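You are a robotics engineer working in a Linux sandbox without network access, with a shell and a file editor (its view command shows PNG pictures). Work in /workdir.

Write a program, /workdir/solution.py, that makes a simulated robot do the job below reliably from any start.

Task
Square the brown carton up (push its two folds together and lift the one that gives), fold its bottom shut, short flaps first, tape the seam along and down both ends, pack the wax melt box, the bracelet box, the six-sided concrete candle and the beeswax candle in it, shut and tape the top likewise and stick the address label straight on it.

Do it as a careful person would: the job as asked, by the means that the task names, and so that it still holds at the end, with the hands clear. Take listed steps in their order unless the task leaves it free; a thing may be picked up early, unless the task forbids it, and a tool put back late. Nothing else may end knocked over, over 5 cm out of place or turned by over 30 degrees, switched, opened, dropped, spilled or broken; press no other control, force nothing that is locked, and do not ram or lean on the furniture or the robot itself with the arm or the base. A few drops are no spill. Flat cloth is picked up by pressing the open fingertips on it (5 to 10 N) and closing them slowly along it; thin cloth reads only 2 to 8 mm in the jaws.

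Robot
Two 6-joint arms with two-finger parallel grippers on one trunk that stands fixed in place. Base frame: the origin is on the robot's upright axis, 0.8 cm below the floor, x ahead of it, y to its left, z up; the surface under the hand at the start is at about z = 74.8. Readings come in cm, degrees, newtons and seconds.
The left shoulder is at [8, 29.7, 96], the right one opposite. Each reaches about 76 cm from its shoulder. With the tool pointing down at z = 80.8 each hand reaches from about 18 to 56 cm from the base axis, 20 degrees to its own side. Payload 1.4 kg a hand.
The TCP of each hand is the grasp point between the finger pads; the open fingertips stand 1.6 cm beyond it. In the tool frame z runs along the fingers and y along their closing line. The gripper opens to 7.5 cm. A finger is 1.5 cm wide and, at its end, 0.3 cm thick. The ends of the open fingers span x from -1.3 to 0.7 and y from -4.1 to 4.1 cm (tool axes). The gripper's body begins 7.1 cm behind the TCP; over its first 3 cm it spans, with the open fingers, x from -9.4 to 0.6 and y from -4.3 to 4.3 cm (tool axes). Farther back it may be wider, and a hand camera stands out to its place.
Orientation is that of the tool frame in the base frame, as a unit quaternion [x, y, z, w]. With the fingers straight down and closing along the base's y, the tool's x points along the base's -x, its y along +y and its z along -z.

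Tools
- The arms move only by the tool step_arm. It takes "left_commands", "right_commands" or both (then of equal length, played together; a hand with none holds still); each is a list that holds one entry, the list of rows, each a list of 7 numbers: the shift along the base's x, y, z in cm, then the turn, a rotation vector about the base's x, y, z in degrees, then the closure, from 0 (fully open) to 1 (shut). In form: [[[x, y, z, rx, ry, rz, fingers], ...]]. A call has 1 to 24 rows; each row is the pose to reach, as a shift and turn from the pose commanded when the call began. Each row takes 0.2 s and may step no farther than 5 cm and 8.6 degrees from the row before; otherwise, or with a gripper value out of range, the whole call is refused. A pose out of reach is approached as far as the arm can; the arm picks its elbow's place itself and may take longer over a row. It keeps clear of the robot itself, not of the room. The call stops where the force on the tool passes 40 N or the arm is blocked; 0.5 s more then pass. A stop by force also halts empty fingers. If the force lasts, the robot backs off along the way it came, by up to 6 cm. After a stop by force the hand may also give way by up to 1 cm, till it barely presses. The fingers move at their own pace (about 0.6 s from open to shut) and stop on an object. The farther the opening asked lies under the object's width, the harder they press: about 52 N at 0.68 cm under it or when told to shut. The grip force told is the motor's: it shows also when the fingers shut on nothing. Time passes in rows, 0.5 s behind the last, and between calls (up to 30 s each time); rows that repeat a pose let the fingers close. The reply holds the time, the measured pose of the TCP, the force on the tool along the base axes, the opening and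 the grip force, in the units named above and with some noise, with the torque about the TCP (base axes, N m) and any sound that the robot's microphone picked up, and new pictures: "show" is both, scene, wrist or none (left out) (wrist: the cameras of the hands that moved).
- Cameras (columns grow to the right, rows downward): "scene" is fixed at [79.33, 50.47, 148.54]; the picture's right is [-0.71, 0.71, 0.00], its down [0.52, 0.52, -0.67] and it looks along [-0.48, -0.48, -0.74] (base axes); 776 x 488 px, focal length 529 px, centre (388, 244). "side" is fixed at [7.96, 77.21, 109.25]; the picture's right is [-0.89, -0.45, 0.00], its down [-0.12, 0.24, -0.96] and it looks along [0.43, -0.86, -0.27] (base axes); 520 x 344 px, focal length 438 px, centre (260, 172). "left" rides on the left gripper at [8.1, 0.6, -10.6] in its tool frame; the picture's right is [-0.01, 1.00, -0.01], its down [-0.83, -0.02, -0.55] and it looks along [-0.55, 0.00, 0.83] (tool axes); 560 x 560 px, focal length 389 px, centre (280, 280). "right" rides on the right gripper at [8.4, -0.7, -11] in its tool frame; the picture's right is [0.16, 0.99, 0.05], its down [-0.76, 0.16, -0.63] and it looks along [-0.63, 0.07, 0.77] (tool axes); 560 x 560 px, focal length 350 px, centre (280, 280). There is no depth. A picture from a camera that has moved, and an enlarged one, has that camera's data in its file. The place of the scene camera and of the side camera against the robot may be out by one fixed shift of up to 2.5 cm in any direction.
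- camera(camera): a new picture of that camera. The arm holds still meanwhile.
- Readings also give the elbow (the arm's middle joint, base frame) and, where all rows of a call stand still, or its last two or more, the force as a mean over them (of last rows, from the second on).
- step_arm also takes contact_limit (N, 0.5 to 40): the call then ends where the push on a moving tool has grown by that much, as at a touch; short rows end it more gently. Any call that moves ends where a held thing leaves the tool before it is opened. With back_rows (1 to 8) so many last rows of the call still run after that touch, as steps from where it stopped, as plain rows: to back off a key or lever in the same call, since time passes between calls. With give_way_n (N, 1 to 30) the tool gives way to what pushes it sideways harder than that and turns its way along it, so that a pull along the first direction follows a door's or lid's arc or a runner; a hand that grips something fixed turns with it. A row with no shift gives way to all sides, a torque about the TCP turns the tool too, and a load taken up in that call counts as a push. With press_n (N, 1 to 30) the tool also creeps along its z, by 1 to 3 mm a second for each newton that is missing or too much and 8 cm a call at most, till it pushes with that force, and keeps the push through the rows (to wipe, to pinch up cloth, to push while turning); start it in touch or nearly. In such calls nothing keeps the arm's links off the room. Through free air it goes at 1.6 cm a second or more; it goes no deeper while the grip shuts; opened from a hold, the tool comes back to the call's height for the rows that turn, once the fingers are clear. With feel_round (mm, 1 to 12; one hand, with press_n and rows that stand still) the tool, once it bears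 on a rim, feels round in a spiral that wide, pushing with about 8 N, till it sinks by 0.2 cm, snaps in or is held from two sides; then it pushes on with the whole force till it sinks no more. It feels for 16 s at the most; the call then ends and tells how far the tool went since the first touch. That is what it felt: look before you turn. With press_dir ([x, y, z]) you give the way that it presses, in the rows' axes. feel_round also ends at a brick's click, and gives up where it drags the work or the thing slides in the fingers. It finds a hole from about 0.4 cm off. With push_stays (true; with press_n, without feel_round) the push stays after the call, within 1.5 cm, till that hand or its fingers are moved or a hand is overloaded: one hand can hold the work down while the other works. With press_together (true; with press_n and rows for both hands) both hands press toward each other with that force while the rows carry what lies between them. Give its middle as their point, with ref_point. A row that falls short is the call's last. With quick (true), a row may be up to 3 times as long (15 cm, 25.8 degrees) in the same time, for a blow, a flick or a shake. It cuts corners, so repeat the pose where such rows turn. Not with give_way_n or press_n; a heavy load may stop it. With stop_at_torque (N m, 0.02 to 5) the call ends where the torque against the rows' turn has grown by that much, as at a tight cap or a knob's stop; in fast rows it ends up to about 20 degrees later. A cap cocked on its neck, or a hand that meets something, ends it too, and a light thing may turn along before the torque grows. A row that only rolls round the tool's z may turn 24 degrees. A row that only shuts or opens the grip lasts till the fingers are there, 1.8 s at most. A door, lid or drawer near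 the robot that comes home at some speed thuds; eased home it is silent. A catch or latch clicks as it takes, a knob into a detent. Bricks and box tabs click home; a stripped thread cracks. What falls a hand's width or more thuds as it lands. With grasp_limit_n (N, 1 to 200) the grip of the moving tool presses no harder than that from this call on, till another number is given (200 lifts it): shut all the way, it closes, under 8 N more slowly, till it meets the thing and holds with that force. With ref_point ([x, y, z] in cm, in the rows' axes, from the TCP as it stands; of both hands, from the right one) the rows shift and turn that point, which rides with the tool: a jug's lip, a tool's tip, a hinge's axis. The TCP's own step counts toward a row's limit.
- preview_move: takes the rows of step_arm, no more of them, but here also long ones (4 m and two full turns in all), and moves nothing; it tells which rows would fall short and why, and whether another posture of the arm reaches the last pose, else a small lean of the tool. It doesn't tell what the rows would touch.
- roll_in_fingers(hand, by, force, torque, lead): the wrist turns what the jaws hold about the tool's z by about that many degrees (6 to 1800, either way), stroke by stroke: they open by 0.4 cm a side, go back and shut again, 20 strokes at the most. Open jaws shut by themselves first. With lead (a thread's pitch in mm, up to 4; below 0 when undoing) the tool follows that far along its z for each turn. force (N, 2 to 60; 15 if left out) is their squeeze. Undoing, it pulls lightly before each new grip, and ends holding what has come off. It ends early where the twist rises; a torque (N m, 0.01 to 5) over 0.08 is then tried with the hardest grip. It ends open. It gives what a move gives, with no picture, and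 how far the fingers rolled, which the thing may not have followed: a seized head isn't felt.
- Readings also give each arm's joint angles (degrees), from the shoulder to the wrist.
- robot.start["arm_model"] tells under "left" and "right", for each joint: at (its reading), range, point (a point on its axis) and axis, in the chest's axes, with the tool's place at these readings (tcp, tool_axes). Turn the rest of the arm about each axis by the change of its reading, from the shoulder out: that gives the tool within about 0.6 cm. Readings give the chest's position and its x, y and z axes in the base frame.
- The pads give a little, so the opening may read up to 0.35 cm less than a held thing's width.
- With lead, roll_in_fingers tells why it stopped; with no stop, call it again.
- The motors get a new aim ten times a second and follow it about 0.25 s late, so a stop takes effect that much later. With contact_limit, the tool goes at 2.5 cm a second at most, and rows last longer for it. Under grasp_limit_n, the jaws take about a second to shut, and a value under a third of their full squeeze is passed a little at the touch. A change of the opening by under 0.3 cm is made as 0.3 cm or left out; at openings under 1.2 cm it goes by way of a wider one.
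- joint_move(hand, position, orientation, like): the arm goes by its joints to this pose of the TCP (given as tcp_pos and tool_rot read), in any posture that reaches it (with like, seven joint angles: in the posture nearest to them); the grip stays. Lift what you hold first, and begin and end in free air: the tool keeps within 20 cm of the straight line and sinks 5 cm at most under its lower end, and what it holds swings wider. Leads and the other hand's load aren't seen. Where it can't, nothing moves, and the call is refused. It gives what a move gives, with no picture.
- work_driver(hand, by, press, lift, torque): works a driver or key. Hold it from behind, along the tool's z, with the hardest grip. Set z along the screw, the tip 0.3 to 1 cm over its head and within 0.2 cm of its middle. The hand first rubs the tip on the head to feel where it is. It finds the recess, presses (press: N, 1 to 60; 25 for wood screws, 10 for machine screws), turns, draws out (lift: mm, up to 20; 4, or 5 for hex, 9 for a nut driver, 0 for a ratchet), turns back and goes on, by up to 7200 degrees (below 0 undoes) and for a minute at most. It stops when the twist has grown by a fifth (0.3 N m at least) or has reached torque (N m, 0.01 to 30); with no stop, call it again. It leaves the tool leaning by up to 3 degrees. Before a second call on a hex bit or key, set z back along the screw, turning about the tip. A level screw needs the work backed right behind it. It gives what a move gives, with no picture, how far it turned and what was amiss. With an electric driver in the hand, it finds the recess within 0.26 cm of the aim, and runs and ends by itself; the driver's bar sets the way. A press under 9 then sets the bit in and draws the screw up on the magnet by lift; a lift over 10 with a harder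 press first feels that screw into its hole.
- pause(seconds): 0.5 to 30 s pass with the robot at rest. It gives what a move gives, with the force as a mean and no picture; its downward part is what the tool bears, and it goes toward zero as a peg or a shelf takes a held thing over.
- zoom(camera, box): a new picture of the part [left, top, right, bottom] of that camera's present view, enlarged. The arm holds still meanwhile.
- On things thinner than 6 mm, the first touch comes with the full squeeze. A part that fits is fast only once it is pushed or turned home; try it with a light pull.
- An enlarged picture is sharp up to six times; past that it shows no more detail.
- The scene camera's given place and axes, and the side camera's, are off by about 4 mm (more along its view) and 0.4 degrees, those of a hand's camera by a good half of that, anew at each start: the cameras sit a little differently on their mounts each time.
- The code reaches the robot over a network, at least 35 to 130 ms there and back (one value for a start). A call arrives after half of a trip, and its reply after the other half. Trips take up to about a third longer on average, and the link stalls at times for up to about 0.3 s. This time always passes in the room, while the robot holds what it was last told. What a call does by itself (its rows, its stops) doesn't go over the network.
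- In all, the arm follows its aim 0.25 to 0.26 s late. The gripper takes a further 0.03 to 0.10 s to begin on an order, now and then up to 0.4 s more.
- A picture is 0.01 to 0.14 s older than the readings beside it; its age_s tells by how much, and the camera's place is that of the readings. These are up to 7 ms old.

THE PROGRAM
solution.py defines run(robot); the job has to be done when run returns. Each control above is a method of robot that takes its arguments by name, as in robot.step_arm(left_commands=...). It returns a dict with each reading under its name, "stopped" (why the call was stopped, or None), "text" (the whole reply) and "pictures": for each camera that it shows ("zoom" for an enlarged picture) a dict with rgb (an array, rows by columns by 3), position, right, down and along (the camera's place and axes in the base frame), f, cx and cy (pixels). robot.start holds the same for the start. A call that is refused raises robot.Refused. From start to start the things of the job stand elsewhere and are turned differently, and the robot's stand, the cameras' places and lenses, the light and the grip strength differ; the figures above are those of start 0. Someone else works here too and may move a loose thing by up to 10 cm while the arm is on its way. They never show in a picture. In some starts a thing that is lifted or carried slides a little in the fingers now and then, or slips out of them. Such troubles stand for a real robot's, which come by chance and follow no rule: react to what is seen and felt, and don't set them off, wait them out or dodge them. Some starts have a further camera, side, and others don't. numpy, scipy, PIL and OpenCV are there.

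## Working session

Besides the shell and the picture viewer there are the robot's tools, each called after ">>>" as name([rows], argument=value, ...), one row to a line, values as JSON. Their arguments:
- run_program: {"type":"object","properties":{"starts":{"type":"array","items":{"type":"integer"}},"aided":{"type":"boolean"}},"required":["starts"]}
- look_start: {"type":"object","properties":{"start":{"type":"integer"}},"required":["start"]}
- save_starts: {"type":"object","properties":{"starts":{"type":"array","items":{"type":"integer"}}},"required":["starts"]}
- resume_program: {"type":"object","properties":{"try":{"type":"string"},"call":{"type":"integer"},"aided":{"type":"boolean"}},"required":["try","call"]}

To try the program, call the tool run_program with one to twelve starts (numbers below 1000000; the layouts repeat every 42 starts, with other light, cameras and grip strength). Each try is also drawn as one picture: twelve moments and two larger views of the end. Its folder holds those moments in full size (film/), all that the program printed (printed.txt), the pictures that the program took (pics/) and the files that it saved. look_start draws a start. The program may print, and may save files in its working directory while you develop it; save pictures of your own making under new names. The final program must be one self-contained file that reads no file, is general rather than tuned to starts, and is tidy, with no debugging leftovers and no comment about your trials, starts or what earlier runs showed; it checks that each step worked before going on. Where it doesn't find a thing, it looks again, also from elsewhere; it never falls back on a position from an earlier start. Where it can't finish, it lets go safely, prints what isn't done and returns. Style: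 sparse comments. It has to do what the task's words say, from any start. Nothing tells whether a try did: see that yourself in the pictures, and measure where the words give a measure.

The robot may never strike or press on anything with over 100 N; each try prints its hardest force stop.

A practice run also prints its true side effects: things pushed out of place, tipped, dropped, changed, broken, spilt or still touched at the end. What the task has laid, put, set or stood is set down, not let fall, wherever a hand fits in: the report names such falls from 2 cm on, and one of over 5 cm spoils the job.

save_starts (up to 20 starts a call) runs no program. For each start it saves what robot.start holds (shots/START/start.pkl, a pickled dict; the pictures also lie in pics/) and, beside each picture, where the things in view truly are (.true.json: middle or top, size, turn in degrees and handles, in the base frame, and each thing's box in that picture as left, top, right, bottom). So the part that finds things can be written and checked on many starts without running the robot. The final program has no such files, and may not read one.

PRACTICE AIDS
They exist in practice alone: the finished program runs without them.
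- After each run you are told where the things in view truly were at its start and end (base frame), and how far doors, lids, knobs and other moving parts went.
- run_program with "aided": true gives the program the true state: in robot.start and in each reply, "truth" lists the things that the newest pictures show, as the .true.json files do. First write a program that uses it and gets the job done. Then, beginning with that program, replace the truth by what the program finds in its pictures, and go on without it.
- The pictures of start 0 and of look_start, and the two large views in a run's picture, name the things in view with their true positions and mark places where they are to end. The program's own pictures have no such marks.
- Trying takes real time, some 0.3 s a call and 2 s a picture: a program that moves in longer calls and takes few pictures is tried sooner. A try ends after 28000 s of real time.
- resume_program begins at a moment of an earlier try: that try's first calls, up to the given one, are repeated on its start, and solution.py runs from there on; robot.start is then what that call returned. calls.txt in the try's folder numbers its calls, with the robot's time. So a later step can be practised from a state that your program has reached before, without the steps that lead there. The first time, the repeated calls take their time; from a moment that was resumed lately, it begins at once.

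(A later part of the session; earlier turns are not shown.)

```bash
cd /workdir && cat src/a_geo.py src/b_vis.py
```

```text
"""Sets up, packs, tapes and labels a folding carton with two arms. Units: cm, degrees, N."""
from collections import namedtuple

import cv2
import numpy as np
from scipy.optimize import least_squares
from scipy.sparse.csgraph import shortest_path
from scipy.spatial.distance import cdist
from scipy.spatial.transform import Rotation

X, Y, Z = np.eye(3)
ZERO = np.zeros(3)
norm = np.linalg.norm


class Failed(Exception):
    """A step did not work out."""


# ---------------------------------------------------------------- geometry

def vec(*values):
    return np.array(values if len(values) > 1 else values[0], float)


def unit(v):
    return v / norm(v, axis=-1, keepdims=True)


def dot(a, b):
    return (a * b).sum(-1)


def cos(angle):
    return np.cos(np.radians(angle))


def sin(angle):
    return np.sin(np.radians(angle))


def wrap(angle, period=360):
    return (angle + period / 2) % period - period / 2


def toward(angle):
    return np.stack([cos(angle), sin(angle), 0 * cos(angle)], -1)


def heading(v):
    return np.degrees(np.arctan2(v[..., 1], v[..., 0]))


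def turn(rotvec):
    return Rotation.from_rotvec(rotvec.reshape(-1, 3), degrees=True).as_matrix().reshape(*rotvec.shape, 3)


def turn_of(R):
    return Rotation.from_matrix(R).as_rotvec(degrees=True)


def spin(angle):
    return turn(np.multiply.outer(angle, Z))


def frame(z, y):
    z, y = np.broadcast_arrays(unit(z), y)
    y = unit(y - z * dot(y, z)[..., None])
    return np.stack([np.cross(y, z), y, z], -1)


def leaning(tilt, direction, roll):
    """Fingers down, then swung by tilt toward direction; the camera trails the roll heading."""
    return turn(vec(tilt)[..., None] * toward(direction - 90)) @ spin(roll) @ frame(-Z, Y)


def grid(*axes):
    return [values.ravel() for values in np.meshgrid(*map(vec, axes))]


# ---------------------------------------------------------------- arm model

TIP = 1.6 * Z
UPPER_ARM, FOREARM, FOREARM_BEND = 26.4, np.hypot(24.5, 6), np.degrees(np.arctan2(6, 24.5))
JOINT_LOW, JOINT_HIGH = vec(-110, -42, 5, -85, 5, -115), vec(100, 115, 152, 85, 175, 115)
JOINT_STIFFNESS = vec(280, 200, 200, 14, 14, 11) * np.radians(100)


def shoulder(side):
    return vec(6, 30 * side, 96)


def inverse(side, p, R):
    """Joint angles for one or many poses; beyond the arm's reach the elbow's angle goes on falling."""
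    x, y, z = R[..., 0], R[..., 1], R[..., 2]
    wrist = p - 4.4 * x - 16.63 * z - shoulder(side)
    swing = heading(wrist)
    out, across = toward(swing), toward(swing + 90)
    pitch = (np.degrees(np.arctan2(dot(z, out), z[..., 2])) + 45) % 360 - 45
    up = np.cross(sin(pitch)[..., None] * out + cos(pitch)[..., None] * Z, across)
    reach, rise = dot(wrist, out) - 2 - 7.4 * sin(pitch), wrist[..., 2] - 7.4 * cos(pitch)
    straight = (reach ** 2 + rise ** 2 - UPPER_ARM ** 2 - FOREARM ** 2) / (2 * UPPER_ARM * FOREARM)
    bend = np.degrees(np.arccos(np.clip(straight, -1, 1))) - 30 * np.maximum(straight - 1, 0)
    lift = np.degrees(np.arctan2(reach, rise) - np.arctan2(FOREARM * sin(bend), UPPER_ARM + FOREARM * cos(bend)))
    elbow = bend + FOREARM_BEND
    return np.stack([-side * swing, lift, elbow, pitch - lift - elbow,
                     90 + side * np.degrees(np.arcsin(np.clip(dot(z, across), -1, 1))),
                     -side * np.degrees(np.arctan2(dot(y, up), -dot(x, up)))], -1)


def margin(q):
    """How many degrees the joints stay from their ends and the elbow from being straight."""
    return np.minimum(np.minimum(q - JOINT_LOW, JOINT_HIGH - q).min(-1), q[..., 2] - FOREARM_BEND - 15)


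def skeleton(side, q):
    """The TCP, the tool's orientation, and the wrist motor, knuckle, elbow and root of the arm."""
    out, across = toward(-side * q[..., 0]), toward(90 - side * q[..., 0])
    lift, bend, flex, yaw, roll = (q[..., i, None] for i in range(1, 6))
    pitch, yaw, roll = lift + bend + flex, side * (yaw - 90), -side * roll

    def along(angle):
        return sin(angle) * out + cos(angle) * Z

    root = shoulder(side) + 2 * out
    elbow = root + UPPER_ARM * along(lift)
    knuckle = elbow + FOREARM * along(lift + bend - FOREARM_BEND)
    wrist, up = knuckle + 7.4 * along(pitch), along(pitch - 90)
    z, level = along(pitch) * cos(yaw) + across * sin(yaw), across * cos(yaw) - along(pitch) * sin(yaw)
    x, y = level * sin(roll) - up * cos(roll), level * cos(roll) + up * sin(roll)
    return wrist + 4.4 * x + 16.63 * z, np.stack([x, y, z], -1), (wrist + 4.5 * up, knuckle, elbow, root)


def hand_balls(opening):
    """Spheres (x, y, z, radius) in the tool frame that cover the fingers, body and camera."""
    balls = [(x, side * (opening / 2 + r), z, r)
             for side in (-1, 1)
             for z, back, r in ((1.3, -1.1, .25), (0, -2.1, .5), (-1.5, -3, .75), (-3, -4.4, 1), (-4.6, -7, 1.15))
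             for x in np.linspace(back, .6 - r, 2 + int(-back / 2))]
    balls += [(x, y, -6.7, 1.5) for x in (-8.4, -5.9, -3.4, -.9)
              for y in np.linspace(-1, 1, 4) * max(2.7, opening / 2 + 1.2)]
    balls += [(-4.4, 0, z, 2.9) for z in (-10, -13, -16, -19)]
    balls += [(x, 0, -12, .6) for x in (0, 2, 4, 6)] + [(8.5, 0, -11.5, 1.9)]
    return vec(balls)


# ---------------------------------------------------------------- shapes
# A shape is a list of convex prisms, each given as its two rings of corners.

def prism(ring, rise):
    return np.stack([ring, ring + rise])


def block(corner, a, b, c):
    return prism(vec(corner, corner + a, corner + a + b, corner + b), c)


def cuboid(x0, x1, y0, y1, z0, z1):
    return block(vec(x0, y0, z0), (x1 - x0) * X, (y1 - y0) * Y, (z1 - z0) * Z)


def column(x, y, radius, z0, z1, sides=20):
    return prism(vec(x, y, z0) + radius * toward(np.arange(sides) * 360 / sides), (z1 - z0) * Z)


def placed(shape, origin, R):
    return [solid @ R.T + origin for solid in shape]


def planes(solid):
    """Outward normals and offsets of the side faces, then of both ends."""
    low, high = solid
    sides = np.roll(low, -1, 0) - low
    end = np.cross(sides[0], sides[1])
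    normals = unit(np.vstack([np.cross(sides, high - low), end, end]))
    anchors = np.vstack([low, low[0], high[0]])
    normals *= np.sign(dot(normals, anchors - solid.mean((0, 1))))[:, None]
    return normals, dot(normals, anchors)


def hidden(points, eye, shape):
    rays = eye - points
    covered = np.zeros(len(points), bool)
    for solid in shape:
        normals, offsets = planes(solid)
        rate = rays @ normals.T + 1e-12
        t = (offsets - .02 - points @ normals.T) / rate
        covered |= np.where(rate < 0, t, 0).max(1) < np.where(rate > 0, t, 1).min(1)
    return covered


def clearance(centres, radii, shape, most=4.):
    """The gap between each set of spheres and a shape, as far as it is under the most."""
    gaps = np.full(centres.shape[:-1], most + 9)
    for solid in shape:
        low, high = solid.min((0, 1)), solid.max((0, 1))
        near = (abs(centres - (low + high) / 2) - (high - low) / 2).max(-1) < radii + most
        if near.any():
            normals, offsets = planes(solid)
            beyond = centres[near] @ normals.T - offsets
            side, end = beyond[:, :-2].max(1), beyond[:, -2:].max(1)
            gaps[near] = np.minimum(gaps[near], np.where(np.minimum(side, end) > 0, np.hypot(side, end), beyond.max(1)))
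    return np.minimum((gaps - radii).min(-1), most)


def corners(shape):
    return np.vstack([solid.reshape(-1, 3) for solid in shape])


def outline(shape, eye, spacing, screens=()):
    """Samples on the edges seen from the eye, as corner, corner and fraction between them."""
    pairs, base = [], 0
    for solid in shape:
        n = solid.shape[1]
        normals, offsets = planes(solid)
        seen = normals @ eye > offsets
        sides, before = seen[:n], np.roll(seen[:n], 1)
        k = base + np.arange(n)
        ring = np.c_[k, np.roll(k, -1)]
        pairs.append(ring[sides | seen[n + 1]] + n)
        if norm(solid[1, 0] - solid[0, 0]) > .1:
            pairs += [ring[sides | seen[n]], np.c_[k, k + n][sides ^ before if n > 8 else sides | before]]
        base += 2 * n
    i, j = np.vstack(pairs).T
    V = corners(shape)
    counts = np.round(norm(V[i] - V[j], axis=1) / spacing + .1).astype(int)
    t = np.concatenate([(np.arange(n) + .5) / max(n, 1) for n in counts])[:, None]
    i, j = np.repeat(i, counts), np.repeat(j, counts)
    keep = ~hidden(V[i] + t * (V[j] - V[i]), eye, [*shape, *screens])
    return i[keep], j[keep], t[keep]


# ---------------------------------------------------------------- pictures

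BINS = 16
Fit = namedtuple('Fit', 'evidence x places')


def edge_maps(rgb):
    """Strength (0 to 1) of straight edges at each pixel, for each direction."""
    r, g, b = cv2.split(cv2.GaussianBlur(np.log(rgb.astype(np.float32) + 12), (0, 0), .8))
    image = cv2.merge([(r + g + b) / 3, 1.5 * (r - g), g - b])
    dx, dy = (cv2.Sobel(image, -1, *order, scale=1 / 8) for order in ((1, 0), (0, 1)))
    v, u = np.mgrid[-5:6, -5:6]
    maps = []
    for angle in np.arange(BINS) * 180 / BINS:
        c, s = float(cos(angle)), float(sin(angle))
        line = np.maximum(0, 1 - abs(v * c - u * s)) * (abs(u * c + v * s) < 5.6)
        across = cv2.filter2D(dy * c - dx * s, -1, line / line.sum())
        sharp = across * (across - cv2.GaussianBlur(across, (0, 0), 2.5))
        maps.append(cv2.transform(sharp, np.ones((1, 3), np.float32)))
    maps = np.maximum(maps, 0)
    grain = 8 * float(np.median(maps[:, ::8, ::8])) + 3e-5
    peak = cv2.dilate(maps.max(0), np.ones((3, 3)))
    return maps / (.93 * peak + .07 * cv2.dilate(peak, np.ones((9, 9))) + grain)


def twisted(place, twist):
    return place[0] + twist[:3], turn(twist[3:]) @ place[1]


class View:
    """A picture with its camera's place, which is uncertain by a twist (shift, turn) of the given spread."""

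    def __init__(self, picture, place, spread, balls):
        self.rgb, self.f = picture['rgb'], picture['f']
        self.centre = vec(picture['cx'], picture['cy']) - .5
        self.spread, self.blurred = spread, {}
        self.put(place)
        free = np.zeros(self.rgb.shape[:2], np.uint8)
        free[3:-3, 3:-3] = 1
        for centres, radii in balls:
            for d, radius in zip((centres - self.eye) @ self.R, radii):
                if d[2] > radius / 2 + .5:
                    u, v = np.clip(self.centre + self.f * d[:2] / d[2], -9999, 9999).astype(int)
                    cv2.circle(free, (int(u), int(v)), int(self.f * radius / d[2]), 0, -1)
        self.free = free > 0
        self.edges = np.uint8(255 * edge_maps(self.rgb)) * free

    def put(self, place):
        self.place = self.eye, self.R = place

    def twist(self, twist):
        self.eye, self.R = twisted(self.place, twist)

    def project(self, points):
        d = (points - self.eye) @ self.R
        return self.centre + self.f * d[..., :2] / np.maximum(d[..., 2:], 1)

    def ground(self, pixels, z):
        """Where the rays through the pixels meet the level z."""
        rays = (pixels - self.centre) / self.f @ self.R[:, :2].T + self.R[:, 2]
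        return self.eye + rays * (z - self.eye[2]) / np.minimum(rays[..., 2:], -1e-3)

    def scale(self, point):
        return self.f / max(norm(point - self.eye), 1)

    def index(self, pixels):
        rows, columns = self.rgb.shape[:2]
        return (np.clip(pixels[..., 1] + .5, 0, rows - 1).astype(int),
                np.clip(pixels[..., 0] + .5, 0, columns - 1).astype(int))

    def strokes(self, points, directions):
        """Pixel, normal and direction bin of short pieces of edge."""
        pixels = self.project(points)
        angle = heading(self.project(points + .1 * unit(directions)) - pixels)
        return pixels, toward(angle + 90)[..., :2], np.round(angle * BINS / 180).astype(int) % BINS

    def samples(self, shape, screens=(), pixels=9):
        spacing = max(pixels / self.scale(shape[0].mean((0, 1))), .4)
        return outline(shape, self.eye, spacing, screens)

    def rough_support(self, shape, shifts, step):
        """Tolerant edge evidence for the shape under each of many shifts."""
        V = corners(shape)
        if not self.free[self.index(self.project(V[::3] + shifts[::7, None]))].any():
            return np.zeros(len(shifts))
        i, j, t = self.samples(shape, pixels=14)
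        points = V[i] + t * (V[j] - V[i])
        bins = self.strokes(points, V[j] - V[i])[2]
        cell = int(np.clip(step * self.scale(V.mean(0)) / 3 + 1, 2, 6))
        if cell not in self.blurred:
            size = (3 * cell - 1 | 1,) * 2
            maps = vec([cv2.blur(cv2.dilate(e, np.ones(size)), size)[::cell, ::cell] for e in self.edges]) / 255
            self.blurred[cell] = np.float16((maps - .7 * maps.mean(0) - .1) * self.free[::cell, ::cell])
        rows, columns = self.index(self.project(points + shifts[:, None]) + (cell - 1) / 2)
        return self.blurred[cell][bins, rows // cell, columns // cell].sum(1, float)

    def support(self, shape, screens=()):
        """Edge strength found on each visible piece of the shape's outline."""
        i, j, t = self.samples(shape, screens)
        V = corners(shape)
        pixels, normals, bins = self.strokes(V[i] + t * (V[j] - V[i]), V[j] - V[i])
        near = pixels[:, None] + normals[:, None] * np.linspace(-1.2, 1.2, 3)[:, None]
        return self.edges[(bins[:, None], *self.index(near))].max(1, initial=0)[self.free[self.index(pixels)]] / 255

    def pulls(self, V, dV, samples, window):
        """Weighted equations that draw an outline to the edges within about window cm of it."""
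        i, j, t = samples
        points = V[i] + t * (V[j] - V[i])
        pixels, normals, bins = self.strokes(points, V[j] - V[i])
        scale = self.scale(V.mean(0))
        width = max(window * scale, 1.3)
        steps = np.arange(-int(2.5 * width), int(2.5 * width) + 1)
        near = self.index(pixels[:, None] + normals[:, None] * steps[:, None])
        votes = (self.edges[(bins[:, None], *near)] / 255) ** 2 * np.exp(-.5 * (steps / width) ** 2)
        mass = votes.sum(1) + 1e-9
        offset = votes @ steps / mass
        weight = np.sqrt(mass / (mass + .4) * self.free[self.index(pixels)]) / np.hypot(.25 * scale, width)
        slope = np.stack([dot(self.project(points + .01 * e) - pixels, normals) * 100 for e in np.eye(3)], -1)
        by_shape = dot(dV[:, i] + t * (dV[:, j] - dV[:, i]), slope).T
        by_twist = -np.c_[slope, np.radians(np.cross(points - self.eye, slope))]
        return by_shape * weight[:, None], by_twist * weight[:, None], offset * weight


def evidence(shape, views, screens=()):
    """Mean edge strength on the outline, drawn toward nothing where little of it is in view."""
    support = np.concatenate([view.support(shape, screens) for view in views])
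    return support.sum() / (len(support) + 10)


def search(model, guess, reach, yaws, views, step=1., count=4):
    """The best few placements (x, y and yaw) of a model within reach of the guess."""
    tiles = np.ceil(np.broadcast_to(reach, 2) / 7).astype(int)
    half = reach / tiles
    shifts = vec([(x, y, 0) for x in np.arange(-half[0], half[0], step) for y in np.arange(-half[1], half[1], step)])
    found = []
    for tile in np.ndindex(*tiles):
        for yaw in yaws:
            x = vec(guess)
            x[:2] += (2 * vec(tile) + 1 - tiles) * half + step / 2
            x[3] += yaw
            shape = model(x)
            scores = sum(view.rough_support(shape, shifts, step) for view in views)
            x[:3] += shifts[scores.argmax()]
            found.append((scores.max(), x))
    for view in views:
        view.blurred.clear()
    best = []
    for _, x in sorted(found, key=lambda item: -item[0]):
        if len(best) < count and all(norm(x[:2] - other[:2]) > 2 * step or abs(x[3] - other[3]) > 25 for other in best):
            best.append(x)
    return best


def fit(model, guess, spread, views, window=1., screens=(), slack=1.):
    """Refines a model's parameters together with the places of the cameras."""
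    free = np.diag(vec(spread))[np.flatnonzero(spread)]
    n = len(free)
    state = np.zeros(n + 6 * len(views))
    for width in np.geomspace(window, .1, 5):
        x = guess + state[:n] @ free
        shape = model(x)
        V = corners(shape)
        dV = vec([100 * (corners(model(x + .01 * d)) - V) for d in free]).reshape(n, len(V), 3)
        samples = [view.samples(shape, screens) for view in views]
        for _ in range(3):
            H, g = np.eye(len(state)), -state
            for k, view in enumerate(views):
                by_shape, by_twist, offsets = view.pulls(V, dV, samples[k], width)
                J = np.zeros((len(offsets), len(state)))
                J[:, :n], J[:, n + 6 * k:n + 6 * k + 6] = by_shape, by_twist * view.spread * slack
                H, g = H + J.T @ J, g + J.T @ offsets
            change = np.linalg.solve(H, g)
            state += change
            V = V + np.tensordot(change[:n], dV, 1)
            for view, twist in zip(views, state[n:].reshape(-1, 6)):
                view.twist(view.spread * slack * twist)
    x = guess + state[:n] @ free
    result = Fit(evidence(model(x), views, screens), x, [(view.eye, view.R) for view in views])
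    for view in views:
        view.put(view.place)
    return result


def best_fit(model, guesses, spread, views, **options):
    return max((fit(model, x, spread, views, **options) for x in guesses), key=lambda found: found.evidence)
```

```bash
cd /workdir && cat src/c_models.py src/d_rig.py src/e_survey.py src/y_run.py
```

```text
# ---------------------------------------------------------------- the things

LONG, SHORT, TALL, FLAP, BOARD = 21., 15., 10.6, 7.5, .35
FLAT = 2.1
ROLLER, ROLLER_RADIUS = vec(14.15, -5.05, 0), 1.2


def carton_panels(corner, upper, lower):
    """The carton about its middle; flap angles go round from the +y wall, counter-clockwise."""
    skew = toward(corner) * SHORT / 2
    ring = vec(LONG / 2 * X + skew, -LONG / 2 * X + skew, -LONG / 2 * X - skew, LONG / 2 * X - skew)
    shape = []
    for k in range(4):
        start, run = ring[k], ring[(k + 1) % 4] - ring[k]
        along = unit(run)
        inward = np.cross(Z, along)
        rim = TALL / 2 - BOARD * (k % 2)
        shape.append(block(start - rim * Z, run, 2 * rim * Z, -BOARD * inward))
        for up, angle in ((Z, upper[k]), (-Z, lower[k])):
            out, normal = up * cos(angle) + inward * sin(angle), up * sin(angle) - inward * cos(angle)
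            shape.append(block(start + rim * up + .25 * along, run - .5 * along, FLAP * out, BOARD * normal))
    return shape


def upright(shape, x):
    """Every model starts with the parameters x, y, z and yaw."""
    return placed(shape, x[:3], spin(x[3]))


def attitude(x):
    """For models that go on with pitch and roll."""
    return Rotation.from_euler('ZYX', x[3:6], degrees=True).as_matrix()


def lying_carton(x):
    """By the wall that it lies on, heading from the left fold to the right one, and its corner angle."""
    middle = BOARD * Z + SHORT / 2 * vec(cos(x[4]), 0, sin(x[4]))
    return upright(placed(carton_panels(x[4], [0] * 4, [0] * 4), middle, turn(90 * X)), x)


def gun_shape(x):
    parts = [column(3.7, .87, 5.36, -2.45, 2.35, 24), column(3.7, .87, 3.68, 2.4, 2.45, 20),
             column(3.7, .87, 1.5, 2.7, 2.75, 10), column(*ROLLER[:2], ROLLER_RADIUS, -2.4, 2.5, 10),
             cuboid(-15.1, -2.3, -2.9, -.92, -1.58, 1.25)]
    return placed(parts, x[:3], attitude(x))


def label_shape(x):
    return upright([cuboid(-5.7, 5.7, -3.8, 3.8, -.03, 0), cuboid(4.25, 5.7, -3.8, 3.8, 0, .01)], x)


def feeder_shape(x):
    return upright([cuboid(-2.4, 8.3, -5.87, 5.87, -7.4, -.25)], x) + label_shape(x)


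def table_shape(x):
    return upright([cuboid(0, x[4], -x[5] / 2, x[5] / 2, -.05, 0)], x)


def card_shape(x):
    """The room that the instruction card at the back of the table may take."""
    return upright([prism(vec([45, -40, 0], [68, -40, 0], [68, -40, 29], [58, -40, 29]), 80 * Y)], x)


def box_shape(x):
    a, b, height = x[4] / 2, x[5] / 2, x[6]
    return upright([cuboid(-a, a, -b, b, 0, height), cuboid(-.88 * a, .88 * a, -.82 * b, .82 * b, height, height + .01)], x)


def hex_shape(x):
    return upright([column(0, 0, x[5] / 2 / cos(30), 0, x[6], 6), column(0, 0, .415 * x[5], x[6], x[6] + .01, 6)], x)


def pillar_shape(x):
    return upright([column(0, 0, x[5] / 2, 0, x[6], 16)], x)


# ---------------------------------------------------------------- the robot

# How far the truth may lie from the readings: joint zeros, base shift, base tilt, camera shift, camera turn.
ARM_ERROR = vec(.6, .6, .8, 2.2, 1.5, 2.5, .7, .7, .7, .4, .4, .4, .25, .25, .4, .25, .25, .25)
SCENE_ERROR = vec(1.4, 1.4, 1.4, .4, .4, .4)
VIEW_SPREAD = vec(.15, .15, .15, .3, .3, .3)
Order = namedtuple('Order', 'p R grip')


def told_place(picture):
    return vec(picture['position']), np.column_stack([picture[key] for key in ('right', 'down', 'along')])


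class Arm:
    """Translates between true poses on one side and readings and orders on the other."""

    def __init__(self, hand, start):
        self.hand, self.side = hand, 1 if hand == 'left' else -1
        self.error = 0 * ARM_ERROR
        self.read(start)
        p, R = self.told
        self.order, self.adrift = Order(p, R, 0), False
        eye, axes = told_place(start['pictures'][hand])
        self.mount = (eye - p) @ R, R.T @ axes
        self.let_go()

    def read(self, reply):
        hand = self.hand
        self.told = vec(reply[hand + '_tcp_pos']), Rotation.from_quat(reply[hand + '_tool_rot']).as_matrix()
        self.q = inverse(self.side, *self.told)
        self.width, self.force = reply[hand + '_grip_width'], vec(reply[hand + '_contact_force'])

    def carry(self, shape, weight=0.):
        p, R = self.pose()
        self.load, self.weight = (corners(shape) - p) @ R, weight

    def let_go(self):
        self.load, self.weight = np.zeros((0, 3)), 0.

    def true(self, points):
        return (points - shoulder(self.side)) @ turn(-self.error[9:12]) + shoulder(self.side) + self.error[6:9]

    def pose(self, q=None):
        p, R, _ = skeleton(self.side, (self.q if q is None else q) + self.error[:6])
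        return self.true(p), turn(self.error[9:12]) @ R

    def point(self, by=TIP, q=None):
        p, R = self.pose(q)
        return p + R @ by

    def camera(self, q=None):
        p, R = self.pose(q)
        offset, axes = twisted(self.mount, self.error[12:])
        return p + R @ offset, R @ axes

    def joints(self, point, R, by=TIP):
        """The joint readings at which the tool's point `by` truly is at the given point."""
        tilt, base = turn(self.error[9:12]), shoulder(self.side)
        return inverse(self.side, (point - R @ by - base - self.error[6:9]) @ tilt + base, tilt.T @ R) - self.error[:6]

    def at(self, q, grip=None):
        return Order(*skeleton(self.side, q)[:2], grip)

    def to(self, point, R, grip=None, force=ZERO, by=TIP):
        """The order under which the soft joints bear the load and push with the force at that pose."""
        q = self.joints(point, R, by)
        nudged = q + np.degrees(1e-4) * np.eye(6)
        torque = (self.point(by, nudged) - self.point(by, q)) @ force
        if self.weight:
            middle = self.load.mean(0)
            torque += (self.point(middle, nudged) - self.point(middle, q))[:, 2] * self.weight
        return self.at(q + 1e4 * torque / JOINT_STIFFNESS, grip)

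    def shifted(self, shift, grip=None):
        return Order(self.order.p + shift, self.order.R, grip)

    def balls(self, q=None, opening=None):
        """Spheres that cover the load, hand and arm; the last six are the upper arm."""
        p, R, (motor, knuckle, elbow, root) = skeleton(self.side, (self.q if q is None else q) + self.error[:6])
        local = np.vstack([np.pad(self.load, ((0, 0), (0, 1))), hand_balls(self.width if opening is None else opening)])
        links = [motor, *np.linspace(knuckle, elbow, 7), *np.linspace(elbow, root, 7)[1:]]
        centres = np.concatenate([p[..., None, :] + local[:, :3] @ np.swapaxes(R, -1, -2), np.stack(links, -2)], -2)
        return self.true(centres), np.r_[local[:, 3], [4.4] * len(links)]


class Rig:
    """Moves both arms clear of the obstacles and takes pictures."""

    BODY = [cuboid(-20, 14, -42, 42, 60, 91), column(-3, 0, 6, 91, 170, 6)]

    def __init__(self, robot, obstacles):
        self.robot, self.obstacles = robot, obstacles
        self.left, self.right = self.arms = [Arm(hand, robot.start) for hand in ('left', 'right')]
        self.scene_picture, self.scene_error = robot.start['pictures']['scene'], 0 * SCENE_ERROR
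        self.random, self.heard = np.random.default_rng(0), ''

    def other(self, arm):
        return self.right if arm is self.left else self.left

    def call(self, tool, **arguments):
        reply = getattr(self.robot, tool)(**arguments)
        for arm in self.arms:
            if arm.hand + '_tcp_pos' in reply:
                arm.read(reply)
        self.heard += str(reply.get('heard', ''))
        return reply

    def wait(self, seconds):
        self.call('pause', seconds=seconds)

    def move(self, paths, speed=3., swing=7., rest=1, **options):
        """Plays the arms' lists of orders together, at so many cm and degrees a row."""
        rows = {arm: [arm.order] for arm in paths}
        for goals in zip(*paths.values()):
            legs = [(own, own[-1], goal, turn_of(goal.R @ own[-1].R.T)) for own, goal in zip(rows.values(), goals)]
            count = 1 + int(max(max(norm(b.p - a.p) / speed, norm(w) / swing) for _, a, b, w in legs))
            for own, a, b, w in legs:
                own += [Order(a.p + f * (b.p - a.p), turn(f * w) @ a.R, a.grip if b.grip is None else b.grip)
                        for f in np.arange(1, count + 1) / count]
        rows = {arm: own[1:] + own[-1:] * rest for arm, own in rows.items()}
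        while any(rows.values()):
            reply = self.call('step_arm', **options, **{
                arm.hand + '_commands': [[np.r_[p - arm.order.p, turn_of(R @ arm.order.R.T), grip].tolist()
                                          for p, R, grip in own[:24]]] for arm, own in rows.items()})
            stop = reply['stopped'] or next((f'{key}: {reply[key]}' for key in reply if 'out of reach' in key), None)
            for arm, own in rows.items():
                arm.order, rows[arm] = own[:24][-1], own[24:]
                if stop:
                    arm.order = Order(*arm.told, arm.order.grip)
                arm.adrift |= bool(stop) or 'press_n' in options
            if stop:
                raise Failed(stop)

    def grip(self, arm, closure, force=200):
        self.move({arm: [arm.shifted(ZERO, closure)]}, rest=0, grasp_limit_n=force)

    def gap(self, arm, q, opening=None, shape=None, alone=False):
        """Clearance of one or many postures from the obstacles and the other arm."""
        centres, radii = arm.balls(q, opening)
        gap = clearance(centres[..., :-6, :], radii[:-6], self.BODY + (self.obstacles() if shape is None else shape))
        if alone:
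            return gap
        others, sizes = self.other(arm).balls()
        gaps = np.full(centres.shape[:-1], 99.)
        near = ((centres > others.min(0) - 13) & (centres < others.max(0) + 13)).all(-1)
        gaps[near] = (cdist(centres[near], others) - sizes).min(1)
        return np.minimum(gap, (gaps - radii).min(-1) - 2)

    def choose(self, arm, q, cost, room=2.5, **options):
        """Index and flaw of the best series of postures: cheap, clear of things and off the joints' ends."""
        q = q.reshape(len(q), -1, 6)
        free = margin(q).min(1)
        flaw = np.maximum(0, 1 - free / 10) ** 2 * 3
        best, total = None, np.inf
        for batch in np.array_split(np.argsort(cost + flaw), 1 + q.size // 900):
            if (cost + flaw)[batch[0]] >= total:
                break
            flaw[batch] += np.maximum(0, 1 - self.gap(arm, q[batch], **options).min(1) / room) ** 2 * 3
            k = batch[np.argmin((cost + flaw)[batch])]
            if (cost + flaw)[k] < total:
                best, total = k, (cost + flaw)[k]
        return best, flaw[best]

    def route(self, arm, start, goal, opening):
        """Postures from start to goal, by a roadmap whose links are checked as they are needed."""
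        ends, weights = vec(start, goal), vec(1, 1, 1, .6, .6, .4)
        tight = self.gap(arm, ends, opening)

        def lack(q):
            need = np.minimum((tight + .1 * cdist(q * weights, ends * weights)).min(1), 3) - .5
            return np.maximum(0, need - self.gap(arm, q, opening))

        p, R = arm.pose(ends)
        nodes = [arm.joints(p + up * Z - back * R[..., 2], R, ZERO) for up in (0, 5, 12) for back in (0, 5, 12)][1:]
        nodes += [middle + self.random.normal(0, size, (8, 6)) / weights
                  for middle in (start, goal, ends.mean(0)) for size in (8, 18, 35)]
        nodes = np.vstack(nodes)
        nodes = np.vstack([ends, nodes[(margin(nodes) > 3) & (lack(nodes) == 0)]])
        lengths = cdist(nodes * weights, nodes * weights)
        costs, lacks = lengths + 10, {}
        while True:
            before = shortest_path(costs, indices=1, return_predecessors=True)[1]
            way = [0]
            while way[-1] != 1:
                way.append(before[way[-1]])
            links = [tuple(sorted(link)) for link in zip(way, way[1:])]
            if all(link in lacks for link in links):
                if max(lacks[link] for link in links) > 2.2:
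                    raise Failed(f'no free way for the {arm.hand} arm')
                return nodes[way]
            for i, j in set(links) - set(lacks):
                lacks[i, j] = lack(np.linspace(nodes[i], nodes[j], 3 + int(lengths[i, j] / 3))).max()
                costs[i, j] = costs[j, i] = costs[i, j] + 200 * lacks[i, j]

    def travel(self, arm, order, pace=1.):
        """Takes the arm through free air to the order."""
        if arm.adrift:
            self.call('joint_move', hand=arm.hand, position=arm.order.p.tolist(),
                      orientation=Rotation.from_matrix(arm.order.R).as_quat().tolist())
            arm.adrift = False
        opening = arm.width if order.grip is None else max(arm.width, 7.5 * (1 - order.grip))
        way = self.route(arm, inverse(arm.side, *arm.order[:2]), inverse(arm.side, *order[:2]), opening)
        orders = []
        for a, b in zip(way, way[1:]):
            p, R, _ = skeleton(arm.side, np.linspace(a, b, 11))
            rate = max(norm(np.diff(p, axis=0), axis=1).max() / 4.4, norm(turn_of(R[1:] @ R[:-1].mT), axis=1).max() / 8)
            orders += [arm.at(q, order.grip) for q in np.linspace(a, b, 2 + int(10 * rate / pace))]
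        self.move({arm: orders[1:]}, 4.8, 8.4)

    def stand_by(self, arm):
        """Puts the hand up at its own side, out of the other one's way."""
        self.travel(arm, arm.to(vec(28, 42 * arm.side, 101), leaning(25, 30 * arm.side, 30 * arm.side)))

    def masks(self, riding=None):
        result = []
        for arm in self.arms:
            centres, radii = (values[len(arm.load):] for values in arm.balls())
            result.append((centres, radii * 1.3 + .1 if arm is riding else radii + .6))
        return result

    def view(self, arm):
        picture = self.call('camera', camera=arm.hand)['pictures'][arm.hand]
        view, q = View(picture, arm.camera(), VIEW_SPREAD, self.masks(arm)), arm.q
        view.locate = lambda: arm.camera(q)
        return view

    def scene(self, target, radius):
        """The scene camera's view of a ball round the target."""
        whole = self.scene_picture

        def locate():
            return twisted(told_place(whole), self.scene_error)

        d = (target - locate()[0]) @ locate()[1]
        size = vec(whole['rgb'].shape[1::-1])
        half = size / 2 * np.clip(2 * radius * whole['f'] / d[2] / size[1], .2, 1)
        middle = np.clip(size / 2 + whole['f'] * d[:2] / d[2], half, size - half)
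        box = np.r_[middle - half, middle + half].round().astype(int).tolist()
        view = View(self.call('zoom', camera='scene', box=box)['pictures']['zoom'], locate(),
                    vec(.3, .3, .3, .05, .05, .05), self.masks())
        view.locate = locate
        return view

    def look(self, arm, target, distance=32., slope=55., bearing=None, unlike=()):
        """A hand camera's view of the target, from about that far, that steeply and along that bearing."""
        count = 4000
        far, steep = distance * self.random.uniform(.75, 1.5, count), slope + self.random.uniform(-25, 25, count)
        ahead = heading(target - shoulder(arm.side)) + self.random.normal(0, 70, count)
        sight = toward(ahead) * cos(steep)[:, None] - np.outer(sin(steep), Z)
        eyes = target - far[:, None] * sight
        R = frame(sight, self.random.normal(size=(count, 3))) @ turn(-13 * X) @ arm.mount[1].T
        q = arm.joints(eyes, R, arm.mount[0])
        cost = norm(q - arm.q, axis=1) / 70 + (4 * np.log(far / distance)) ** 2 + ((steep - slope) / 20) ** 2
        if bearing is not None:
            cost += (wrap(ahead - bearing) / 35) ** 2
        for earlier in unlike:
            cost += 6 * np.exp(-norm(q - earlier, axis=1) / 70)
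        centres, radii = self.other(arm).balls()
        along = np.clip(sight @ (target - centres).T, 8, far[:, None])
        beside = norm(target - centres - along[..., None] * sight[:, None], axis=2) - radii
        cost += np.maximum(0, 7 - beside.min(1)) / 2
        best, flaw = self.choose(arm, q, cost, room=4)
        if flaw > 2:
            raise Failed(f'the {arm.hand} camera finds no viewpoint')
        self.travel(arm, arm.at(q[best]))
        return self.view(arm)


# ---------------------------------------------------------------- finding things

TABLE_LEVEL, WORK_PLACE = 74.5, vec(45, 0, 0)
SURE = .4


class Thing:
    def __init__(self, name, model, x, spread):
        self.name, self.model, self.x, self.spread, self.held = name, model, vec(x), vec(spread), False

    @property
    def shape(self):
        return self.model(self.x)


class Bench:
    """What stands where, as the cameras tell it."""

    def __init__(self, robot):
        self.rig = Rig(robot, self.obstacles)
        self.left, self.right = self.rig.arms
        self.level, self.things = TABLE_LEVEL, []
        self.fixed = [cuboid(14, 120, -90, 90, 60, TABLE_LEVEL + 11), cuboid(62, 120, -50, 50, 60, TABLE_LEVEL + 30)]

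    def obstacles(self, *but):
        return self.fixed + self.screens(*but)

    def screens(self, *but):
        return [solid for thing in self.things if not thing.held and thing not in but for solid in thing.shape]

    def on_table(self, x, y):
        return vec(x, y, self.level)

    def survey(self):
        rig, views, overviews = self.rig, [], []
        for arm in rig.arms:
            rig.stand_by(rig.other(arm))
            postures = []
            for distance in (44, 38, 34, 32, 32, 32):
                views.append(rig.look(arm, self.on_table(45, 0), distance, 55, None, postures))
                postures.append(arm.q)
            for x, y in ((52, 24), (42, 48)):
                overviews.append(rig.look(arm, self.on_table(x, y * arm.side), 42, 65))
        rig.stand_by(self.right)
        views.append(rig.scene(self.on_table(47, 0), 26))
        overviews += [rig.scene(self.on_table(47, y), radius) for y, radius in ((34, 28), (-36, 28), (0, 70))]
        self.find_carton(views)
        for view in overviews:
            view.put(view.locate())
        self.views = views + overviews

    def find_carton(self, views):
        """Finds the flat carton, which also serves as the pattern for calibrating arms and cameras."""
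        def sight(view, guesses, window):
            return best_fit(lying_carton, guesses, (3, 3, 1, 5, 0), [view], window=window, slack=12)

        guess, best = vec(*self.on_table(45, 5), -90, FLAT), Fit(0, None, None)
        for view in views[::6] + views[1::3]:
            found = sight(view, search(lying_carton, guess, (21, 28), range(-88, 90, 8), [view], 2, 3), 2)
            best = max(best, found, key=lambda found: found.evidence)
            if best.evidence > .55:
                break
        x = best.x
        sightings = [sight(view, search(lying_carton, x, 7, (-6, 0, 6), [view], 1.5, 2), 1.5) for view in views]
        x = self.calibrate(x, views, sightings)
        reverse = x + vec(*SHORT * toward(x[3]), 180, 0)
        if evidence(lying_carton(reverse), views) > evidence(lying_carton(x), views) + .02:
            x = reverse
        log('rev', evidence(lying_carton(reverse), views), evidence(lying_carton(x), views), vec([s.evidence for s in sightings]))
        x = self.calibrate(x, views, [sight(view, [x], .7) for view in views])
        self.level = x[2]
        self.carton = Thing('carton', lying_carton, x, (2, 2, 0, 5, 0))
        self.things.append(self.carton)

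    def calibrate(self, guess, views, sightings):
        """Sets the errors of arms and cameras under which the sightings agree, and returns what they show."""
        rig = self.rig

        def marks(x, place):
            points = upright([vec([-10, -12, 0], [-10, 12, 0], [25, 12, 0], [25, -12, 0], [7, 0, 15])], x)[0]
            return (points - place[0]) @ place[1]

        def residuals(state):
            rig.left.error, rig.right.error = state[:36].reshape(2, -1) * ARM_ERROR
            rig.scene_error = state[36:42] * SCENE_ERROR
            x[:4] = guess[:4] + 10 * state[42:]
            misses = vec([(marks(x, view.locate()) - points).ravel() for view, points in seen]) / .35
            size = dot(misses, misses)[:, None] / 40 + 1e-9
            return np.r_[state, (misses * np.sqrt(np.log1p(size) / size)).ravel()]

        seen = [(view, marks(found.x, found.places[0])) for view, found in zip(views, sightings) if found.evidence > .3]
        if len(seen) < 9:
            raise Failed('the carton was not found')
        x = guess.copy()
        r = residuals(least_squares(residuals, np.zeros(46), ftol=1e-3).x)
        log('calibrated', x, len(seen), norm(r[:42]), norm(r[46:].reshape(-1, 15), axis=1).round(1))
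        for view in views:
            view.put(view.locate())
        return x


class Job(Bench):
    STEPS = ('survey',)
```

```bash
cd /workdir && cat dev/h.py dev/b.sh dev/vlib.py; cat /tmp/t3.py /tmp/t2.py /tmp/lay.py
```

```text
# ================================================================ dev harness
import pickle, time, traceback, glob, os, sys
np.set_printoptions(precision=2, suppress=True, linewidth=220)
cv2.setNumThreads(1)
DEV = dict(n=0, truth={}, seen={}, t=0.)
def log(*a):
    with open('log.txt', 'a') as f: print(f"{DEV['n']} {DEV['t']:.0f}s", *a, file=f)
def flaps():
    T = DEV['truth']; o = ''
    g = lambda n: '%.0f' % T['brown carton ' + n]['now'] if DEV['seen'].get('brown carton ' + n) == DEV['n'] else '-'
    if DEV['seen'].get('brown carton') == DEV['n']: c = T['brown carton']; o = f"C{c['centre']} y{c['yaw']:.0f} t{c['tilt']} "
    return o + 'w' + '/'.join(g(s + ' wall') for s in ('left', 'back')) + ''.join(' ' + k[0].upper() + ','.join(g(f'{s} {k} flap') for s in ('left', 'right', 'front', 'back')) for k in ('bottom', 'top'))
class Recorder:
    def __init__(s, robot): s.r, s.start, s.Refused = robot, robot.start, robot.Refused
    def __getattr__(s, tool):
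        def call(**k):
            r = getattr(s.r, tool)(**k); DEV['n'] += 1; DEV['t'] = r.get('time_s', DEV['t'])
            for t in r.get('truth', []): DEV['truth'][t['name']] = t; DEV['seen'][t['name']] = DEV['n']
            slim = {**r, 'pictures': {c: {a: b for a, b in p.items() if a != 'rgb'} for c, p in r.get('pictures', {}).items()}}
            with open('rec.pkl', 'ab') as f: pickle.dump((DEV['n'], tool, k, slim), f)
            return r
        return call
_move = Rig.move
def logged_move(self, paths, *a, **k):
    fr = [f for f in traceback.extract_stack() if f.name not in ('logged_move', 'travel', 'grip')]
    where = '<'.join(f.name for f in fr[:-3:-1]) + f':{fr[-1].lineno}'; h = len(self.heard)
    try: _move(self, paths, *a, **k)
    except Failed as e: where += f' !!STOP {e}'; raise
    finally:
        (c1, r1), (c2, r2) = (arm.balls() for arm in self.arms); gap = (cdist(c1, c2) - r2 - r1[:, None]).min()
        log(' ', where, *[f"{arm.hand[0].upper()}{arm.point().round(1)} F{arm.force.round().astype(int)} w{arm.width:.2f} m{min(margin(inverse(arm.side, *o[:2])) for o in paths[arm]):.0f}" for arm in paths], f'gap{gap:.1f}' if gap < 3 else '', flaps(), self.heard[h:])
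Rig.move = logged_move
class Saver(pickle.Pickler):
    def persistent_id(s, o):
        if isinstance(o, Recorder): return 'robot'
        if callable(o) and globals().get(getattr(o, '__name__', '')) is o: return o.__name__
def load_job(file, robot):
    class Loader(pickle.Unpickler):
        def persistent_load(s, n): return robot if n == 'robot' else globals()[n]
    job, dev = Loader(open(file, 'rb')).load(); DEV.update(dev); return job
def run(robot):
    robot = Recorder(robot); first = 0; t0 = robot.start['time_s']
    if t0 > 1:
        for file in sorted(glob.glob('/workdir/runs/*/ck_*.pkl'), key=os.path.getmtime, reverse=True):
            _, k, n, t, x = os.path.basename(file)[:-4].split('_')
            if abs(float(t) - t0) < .3 and abs(float(x) - robot.start['left_tcp_pos'][0]) < .3: break
        else: raise SystemExit('no checkpoint at %s' % t0)
        job, first = load_job(file, robot), int(k)
    else: job = Job(robot); pickle.dump(robot.start, open('start.pkl', 'wb'))
    for k, step in list(enumerate(Job.STEPS))[first:LAST + 1]:
        log('==', k, step)
        try: job.do(step) if hasattr(job, 'do') else getattr(job, step)()
        except Exception as e:
            log(traceback.format_exc()); print('FAILED', k, step, repr(e)[:200]); break
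        job.rig.wait(.5)
        Saver(open(f"ck_{k + 1}_{DEV['n']}_{DEV['t']:.2f}_{job.left.told[0][0]:.2f}.pkl", 'wb')).dump((job, DEV))
    import resource
    print('cpu %.0f s, %.0f MB' % (time.process_time(), resource.getrusage(0).ru_maxrss / 1e3))
#!/bin/bash
# b.sh LAST : dev build; b.sh final : clean build
cd /workdir; cat src/[a-z]_*.py > solution.py
if [ "$1" = final ]; then sed -i '/^ *log(.*)$/d' solution.py; else cat dev/h.py >> solution.py; echo "LAST = ${1:-99}" >> solution.py; fi
python3 -m py_compile solution.py; python3 -m pyflakes solution.py 2>/dev/null | grep -v "imported but\|redefinition"; wc -l solution.py
import pickle,sys,glob,time,os,json
sys.path.insert(0,'/workdir')
from tools_m import montage
for f in sorted(glob.glob('/workdir/src/[a-z]_*.py'))+['/workdir/dev/h.py']: exec(compile(open(f).read(),f,'exec'))
Rig.move=_move
def log(*a): print(DEV['n'],*a)
def bright(rgb):
    g=np.log(0.5)/np.log(np.clip(rgb.mean()/255,.1,.5)); return (255*(rgb[...,::-1]/255.)**g).astype(np.uint8)
def draw(v,shapes,tag='',screens=()):
    im=bright(v.rgb); im[~v.free]=im[~v.free]*[1,.6,.6]
    for shape in shapes:
        i,j,t=v.samples(shape,screens,5); V=corners(shape)
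        for u in v.project(V[i]+t*(V[j]-V[i])): cv2.circle(im,tuple(int(a) for a in np.clip(u*8,-1e5,1e5)),7,(0,255,0),-1,cv2.LINE_AA,3)
    cv2.putText(im,tag,(5,25),0,.8,(0,255,255),2); return im
def crop(v,shape,size=380,pad=12,tag=''):
    u=v.project(corners(shape)); c=(u.min(0)+u.max(0))/2; r=(u.max(0)-u.min(0)).max()/2+pad; k=size/2/r
    im=cv2.warpAffine(bright(v.rgb),np.array([[k,0,size/2-k*c[0]],[0,k,size/2-k*c[1]]]),(size,size),flags=cv2.INTER_CUBIC)
    i,j,t=v.samples(shape,(),7/k); V=corners(shape)
    for u in (v.project(V[i]+t*(V[j]-V[i]))-c)*k+size/2: cv2.circle(im,tuple(int(a) for a in np.clip(u*8,-1e5,1e5)),8,(0,255,0),-1,cv2.LINE_AA,3)
    cv2.putText(im,tag,(3,16),0,.5,(0,255,255),1); return im
def true_flat(T):
    C=T['brown carton']; c=vec(C['centre']); return vec(c[0],c[1],c[2]-.18,C['yaw'],2.1)
def records(d):
    L=[]
    with open(d+'/rec.pkl','rb') as g:
        while 1:
            try: L.append(pickle.load(g))
            except EOFError: return L
import functools
@functools.cache
def pic_files(d):
    F=sorted((f for f in glob.glob(d+'/pics/*.png') if '/000_' not in f),key=lambda f:int(os.path.basename(f).split('_')[0]))
    N=[x[0] for x in records(d) if x[1] in('camera','zoom')]; assert len(F)>=len(N),(len(F),len(N)); return dict(zip(N,F[len(F)-len(N):]))
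class Fake:
    """Kinematic stand-in; with a run folder it replays that run's pictures and the readings before them."""
    Refused=KeyError
    def __init__(s,start=None,d=None,after=0):
        s.d=d; s.start=start or (pickle.load(open(d+'/start.pkl','rb')) if not after else None); s.L=[x for x in records(d) if x[0]>after] if d else None; s.rig=None; s.truth={}
    def state(s):
        r={'stopped':None}
        if s.L is not None:
            for n,tool,k,x in s.L:
                if tool in('camera','zoom'): break
                r.update({a:b for a,b in x.items() if a.startswith(('left_','right_'))})
        return r
    def step_arm(s,**k):
        r=s.state()
        for a in s.rig.arms:
            if a.hand+'_commands' in k:
                rows=vec(k[a.hand+'_commands'][0]); assert np.isfinite(rows).all() and len(rows)<=24
                if s.L is None:
                    r.update({a.hand+'_tcp_pos':a.order.p+rows[-1,:3],a.hand+'_tool_rot':Rotation.from_matrix(turn(rows[-1,3:6])@a.order.R).as_quat(),a.hand+'_grip_width':7.5*(1-rows[-1,6]),a.hand+'_contact_force':ZERO})
        DEV['t']+=.2*len(rows)+.6; return r
    def pause(s,**k): return s.state()
    joint_move=pause
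    def picture(s,name):
        if s.L is None: return {'pictures':{name:s.start['pictures']['scene' if name=='zoom' else name]}}
        r=s.state()
        while s.L[0][1] not in('camera','zoom'): s.L.pop(0)
        n,tool,k,x=s.L.pop(0); DEV['n']=n
        for t in x.get('truth',[]): DEV['truth'][t['name']]=t; DEV['seen'][t['name']]=n
        return {**r,'pictures':{name:{**x['pictures'][name],'rgb':cv2.imread(pic_files(s.d)[n])[...,::-1].copy()}}}
    def camera(s,camera): return s.picture(camera)
    def zoom(s,**k): return s.picture('zoom')
def fake_job(**k):
    f=Fake(**k); j=Job(f); f.rig=j.rig; return j
def job_at(d,step):
    file=glob.glob(f'{d}/ck_{step}_*')[0]; f=Fake(d=d,after=int(os.path.basename(file).split('_')[2])); j=load_job(file,f); f.rig=j.rig; return j
exec(open('/workdir/dev/vlib.py').read())
def log(*a): pass
for s in sys.argv[1:]:
    j=fake_job(d=f'/workdir/runs/057_start{s}'); t=time.time(); j.rig.travel=lambda *a:j.rig.wait(1); DEV['truth']={}
    j.survey(); V=j.views; z=j.level; T=DEV['truth']; print('##',s)
    def go(name,model,guess,reach,yaws,spread,vs,step,count,true=()):
        t=time.time(); C=search(model,guess,vec(reach),yaws,[V[i] for i in vs],step,count); t1=time.time()-t; o=[]
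        for x in C:
            use=sorted(V,key=lambda v:-len(v.support(model(x),j.screens())))[:5]
            F=fit(model,x,spread,use,step,j.screens()); o.append(F)
        o2=sorted(enumerate(o),key=lambda F:-F[1].evidence)
        print(name,'%.1f %.1f'%(t1,time.time()-t),*[f"{k}:{F.evidence:.2f}"+('*' if any(norm(F.x[:2]-T[n]['centre'][:2])<2 for n in true) else str(F.x[:2].round())) for k,F in o2[:5]],o2[0][1].x.round(1))
        return o2[0][1].x
    xs=[go('table',table_shape,vec(26,0,z,0,69.3,119.6),(14,21),range(-12,13,2),(3,3,0,3,.5,.5),(0,6,14,16,19),2,3)]
    xs+=[go('gun',gun_shape,vec(50,-35,z+2.9,0,0,0),(28,28),range(-90,91,12),(1.5,1.5,0,6,0,0),(15,16,18),1.5,3,['red tape gun'])]
    xs+=[go('feeder',feeder_shape,vec(50,-45,z+7.5,0),(28,21),range(-90,91,12),(1.5,1.5,.2,6),(15,16,18),1.5,3,['address label'])]
    xs+=[go('box',box_shape,vec(48,27,z,0,8.1,5.4,2.8),(28,35),range(0,180,15),(1,1,0,8,.6,.4,.3),(0,13,14,17),1,6,['wax melt box','bracelet box'])]
    xs+=[go('hex',hex_shape,vec(48,27,z,0,5,5,4.3),(28,35),range(0,60,15),(1,1,0,8,0,.3,.3),(0,13,14,17),1,6,['six-sided concrete candle'])]
    xs+=[go('bees',pillar_shape,vec(48,27,z,0,4.2,4.2,7.6),(28,35),[0],(1,1,0,0,0,.3,.4),(0,13,14,17),1,6,['beeswax candle'])]
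    for i in (13,19): cv2.imwrite(f'/tmp/im_{s}_{i}.png',cv2.resize(draw(V[i],[m(x) for m,x in zip((table_shape,gun_shape,feeder_shape,box_shape,hex_shape,pillar_shape),xs)],s),(480,480) if i<19 else (480,302),interpolation=cv2.INTER_AREA))
exec(open('/workdir/dev/vlib.py').read())
for s in sys.argv[1:]:
    j=fake_job(d=f'/workdir/runs/057_start{s}'); t=time.time(); j.rig.travel=lambda *a:j.rig.wait(1)
    j.survey(); print('##',s,round(time.time()-t),j.carton.x-true_flat(DEV['truth']),j.left.error[:6].round(1),j.right.error[:6].round(1),j.rig.scene_error.round(1))
exec(open('/workdir/dev/vlib.py').read())
import json
def truth(s):
    T={}
    for f in glob.glob(f'/workdir/shots/{s}/**/*.true.json',recursive=True):
        d=json.load(open(f))
        for t in (d if isinstance(d,list) else d.get('things',d)): T[t['name']]=t
    return T
def top(shapes,tag=''):
    im=np.full((270,390,3),255,np.uint8); P=lambda p:np.int32(np.c_[195-3*p[:,1],255-3*p[:,0]])
    for k in range(-60,61,10): cv2.line(im,(195-3*k,0),(195-3*k,270),(200,200,200) if k else (0,0,0))
    for k in range(0,81,10): cv2.line(im,(0,255-3*k),(390,255-3*k),(200,200,200) if k!=40 else (0,0,0))
    for sh,col in shapes:
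        for so in sh: cv2.polylines(im,[cv2.convexHull(P(so.reshape(-1,3)))],True,col,1,cv2.LINE_AA)
    cv2.putText(im,tag,(3,265),0,.5,(0,0,0)); return im
if __name__=='__main__':
  ims=[]
  for s in range(20):
    T=truth(s); st=pickle.load(open(f'/workdir/shots/{s}/start.pkl','rb')); S=[]
    if 'brown carton' in T: S.append((lying_carton(true_flat(T)),(0,100,170)))
    if 'red tape gun' in T: g=T['red tape gun']; S.append((gun_shape(vec(*g['centre'],g['yaw'],0,0)),(0,0,255)))
    if 'address label' in T: l=T['address label']; x=vec(*l['centre'],l['yaw']+90); S.append((label_shape(x)+feeder_shape(x),(0,0,0)))
    for m,n in((box_shape,'wax melt box'),(box_shape,'bracelet box'),(hex_shape,'six-sided concrete candle'),(pillar_shape,'beeswax candle')):
        if n in T: t=T[n]; S.append((m(vec(*t['centre'],t['yaw']+30*('six' in n),t['size'][0],min(t['size'][:2]),t['size'][2]))[:1],(200,0,0) if 'bees' not in n else (0,170,0)))
    S.append((upright([cuboid(-10.8,10.8,-7.8,7.8,0,1)],vec(46.5,-2,0,27)),(255,0,255)))
    p=st['pictures']['scene']; ims.append(top(S,f"{s} cam {vec(p['position']).round()} f{p['f']:.0f}"))
  montage(ims,'/workdir/view/a.png',5,1)
```

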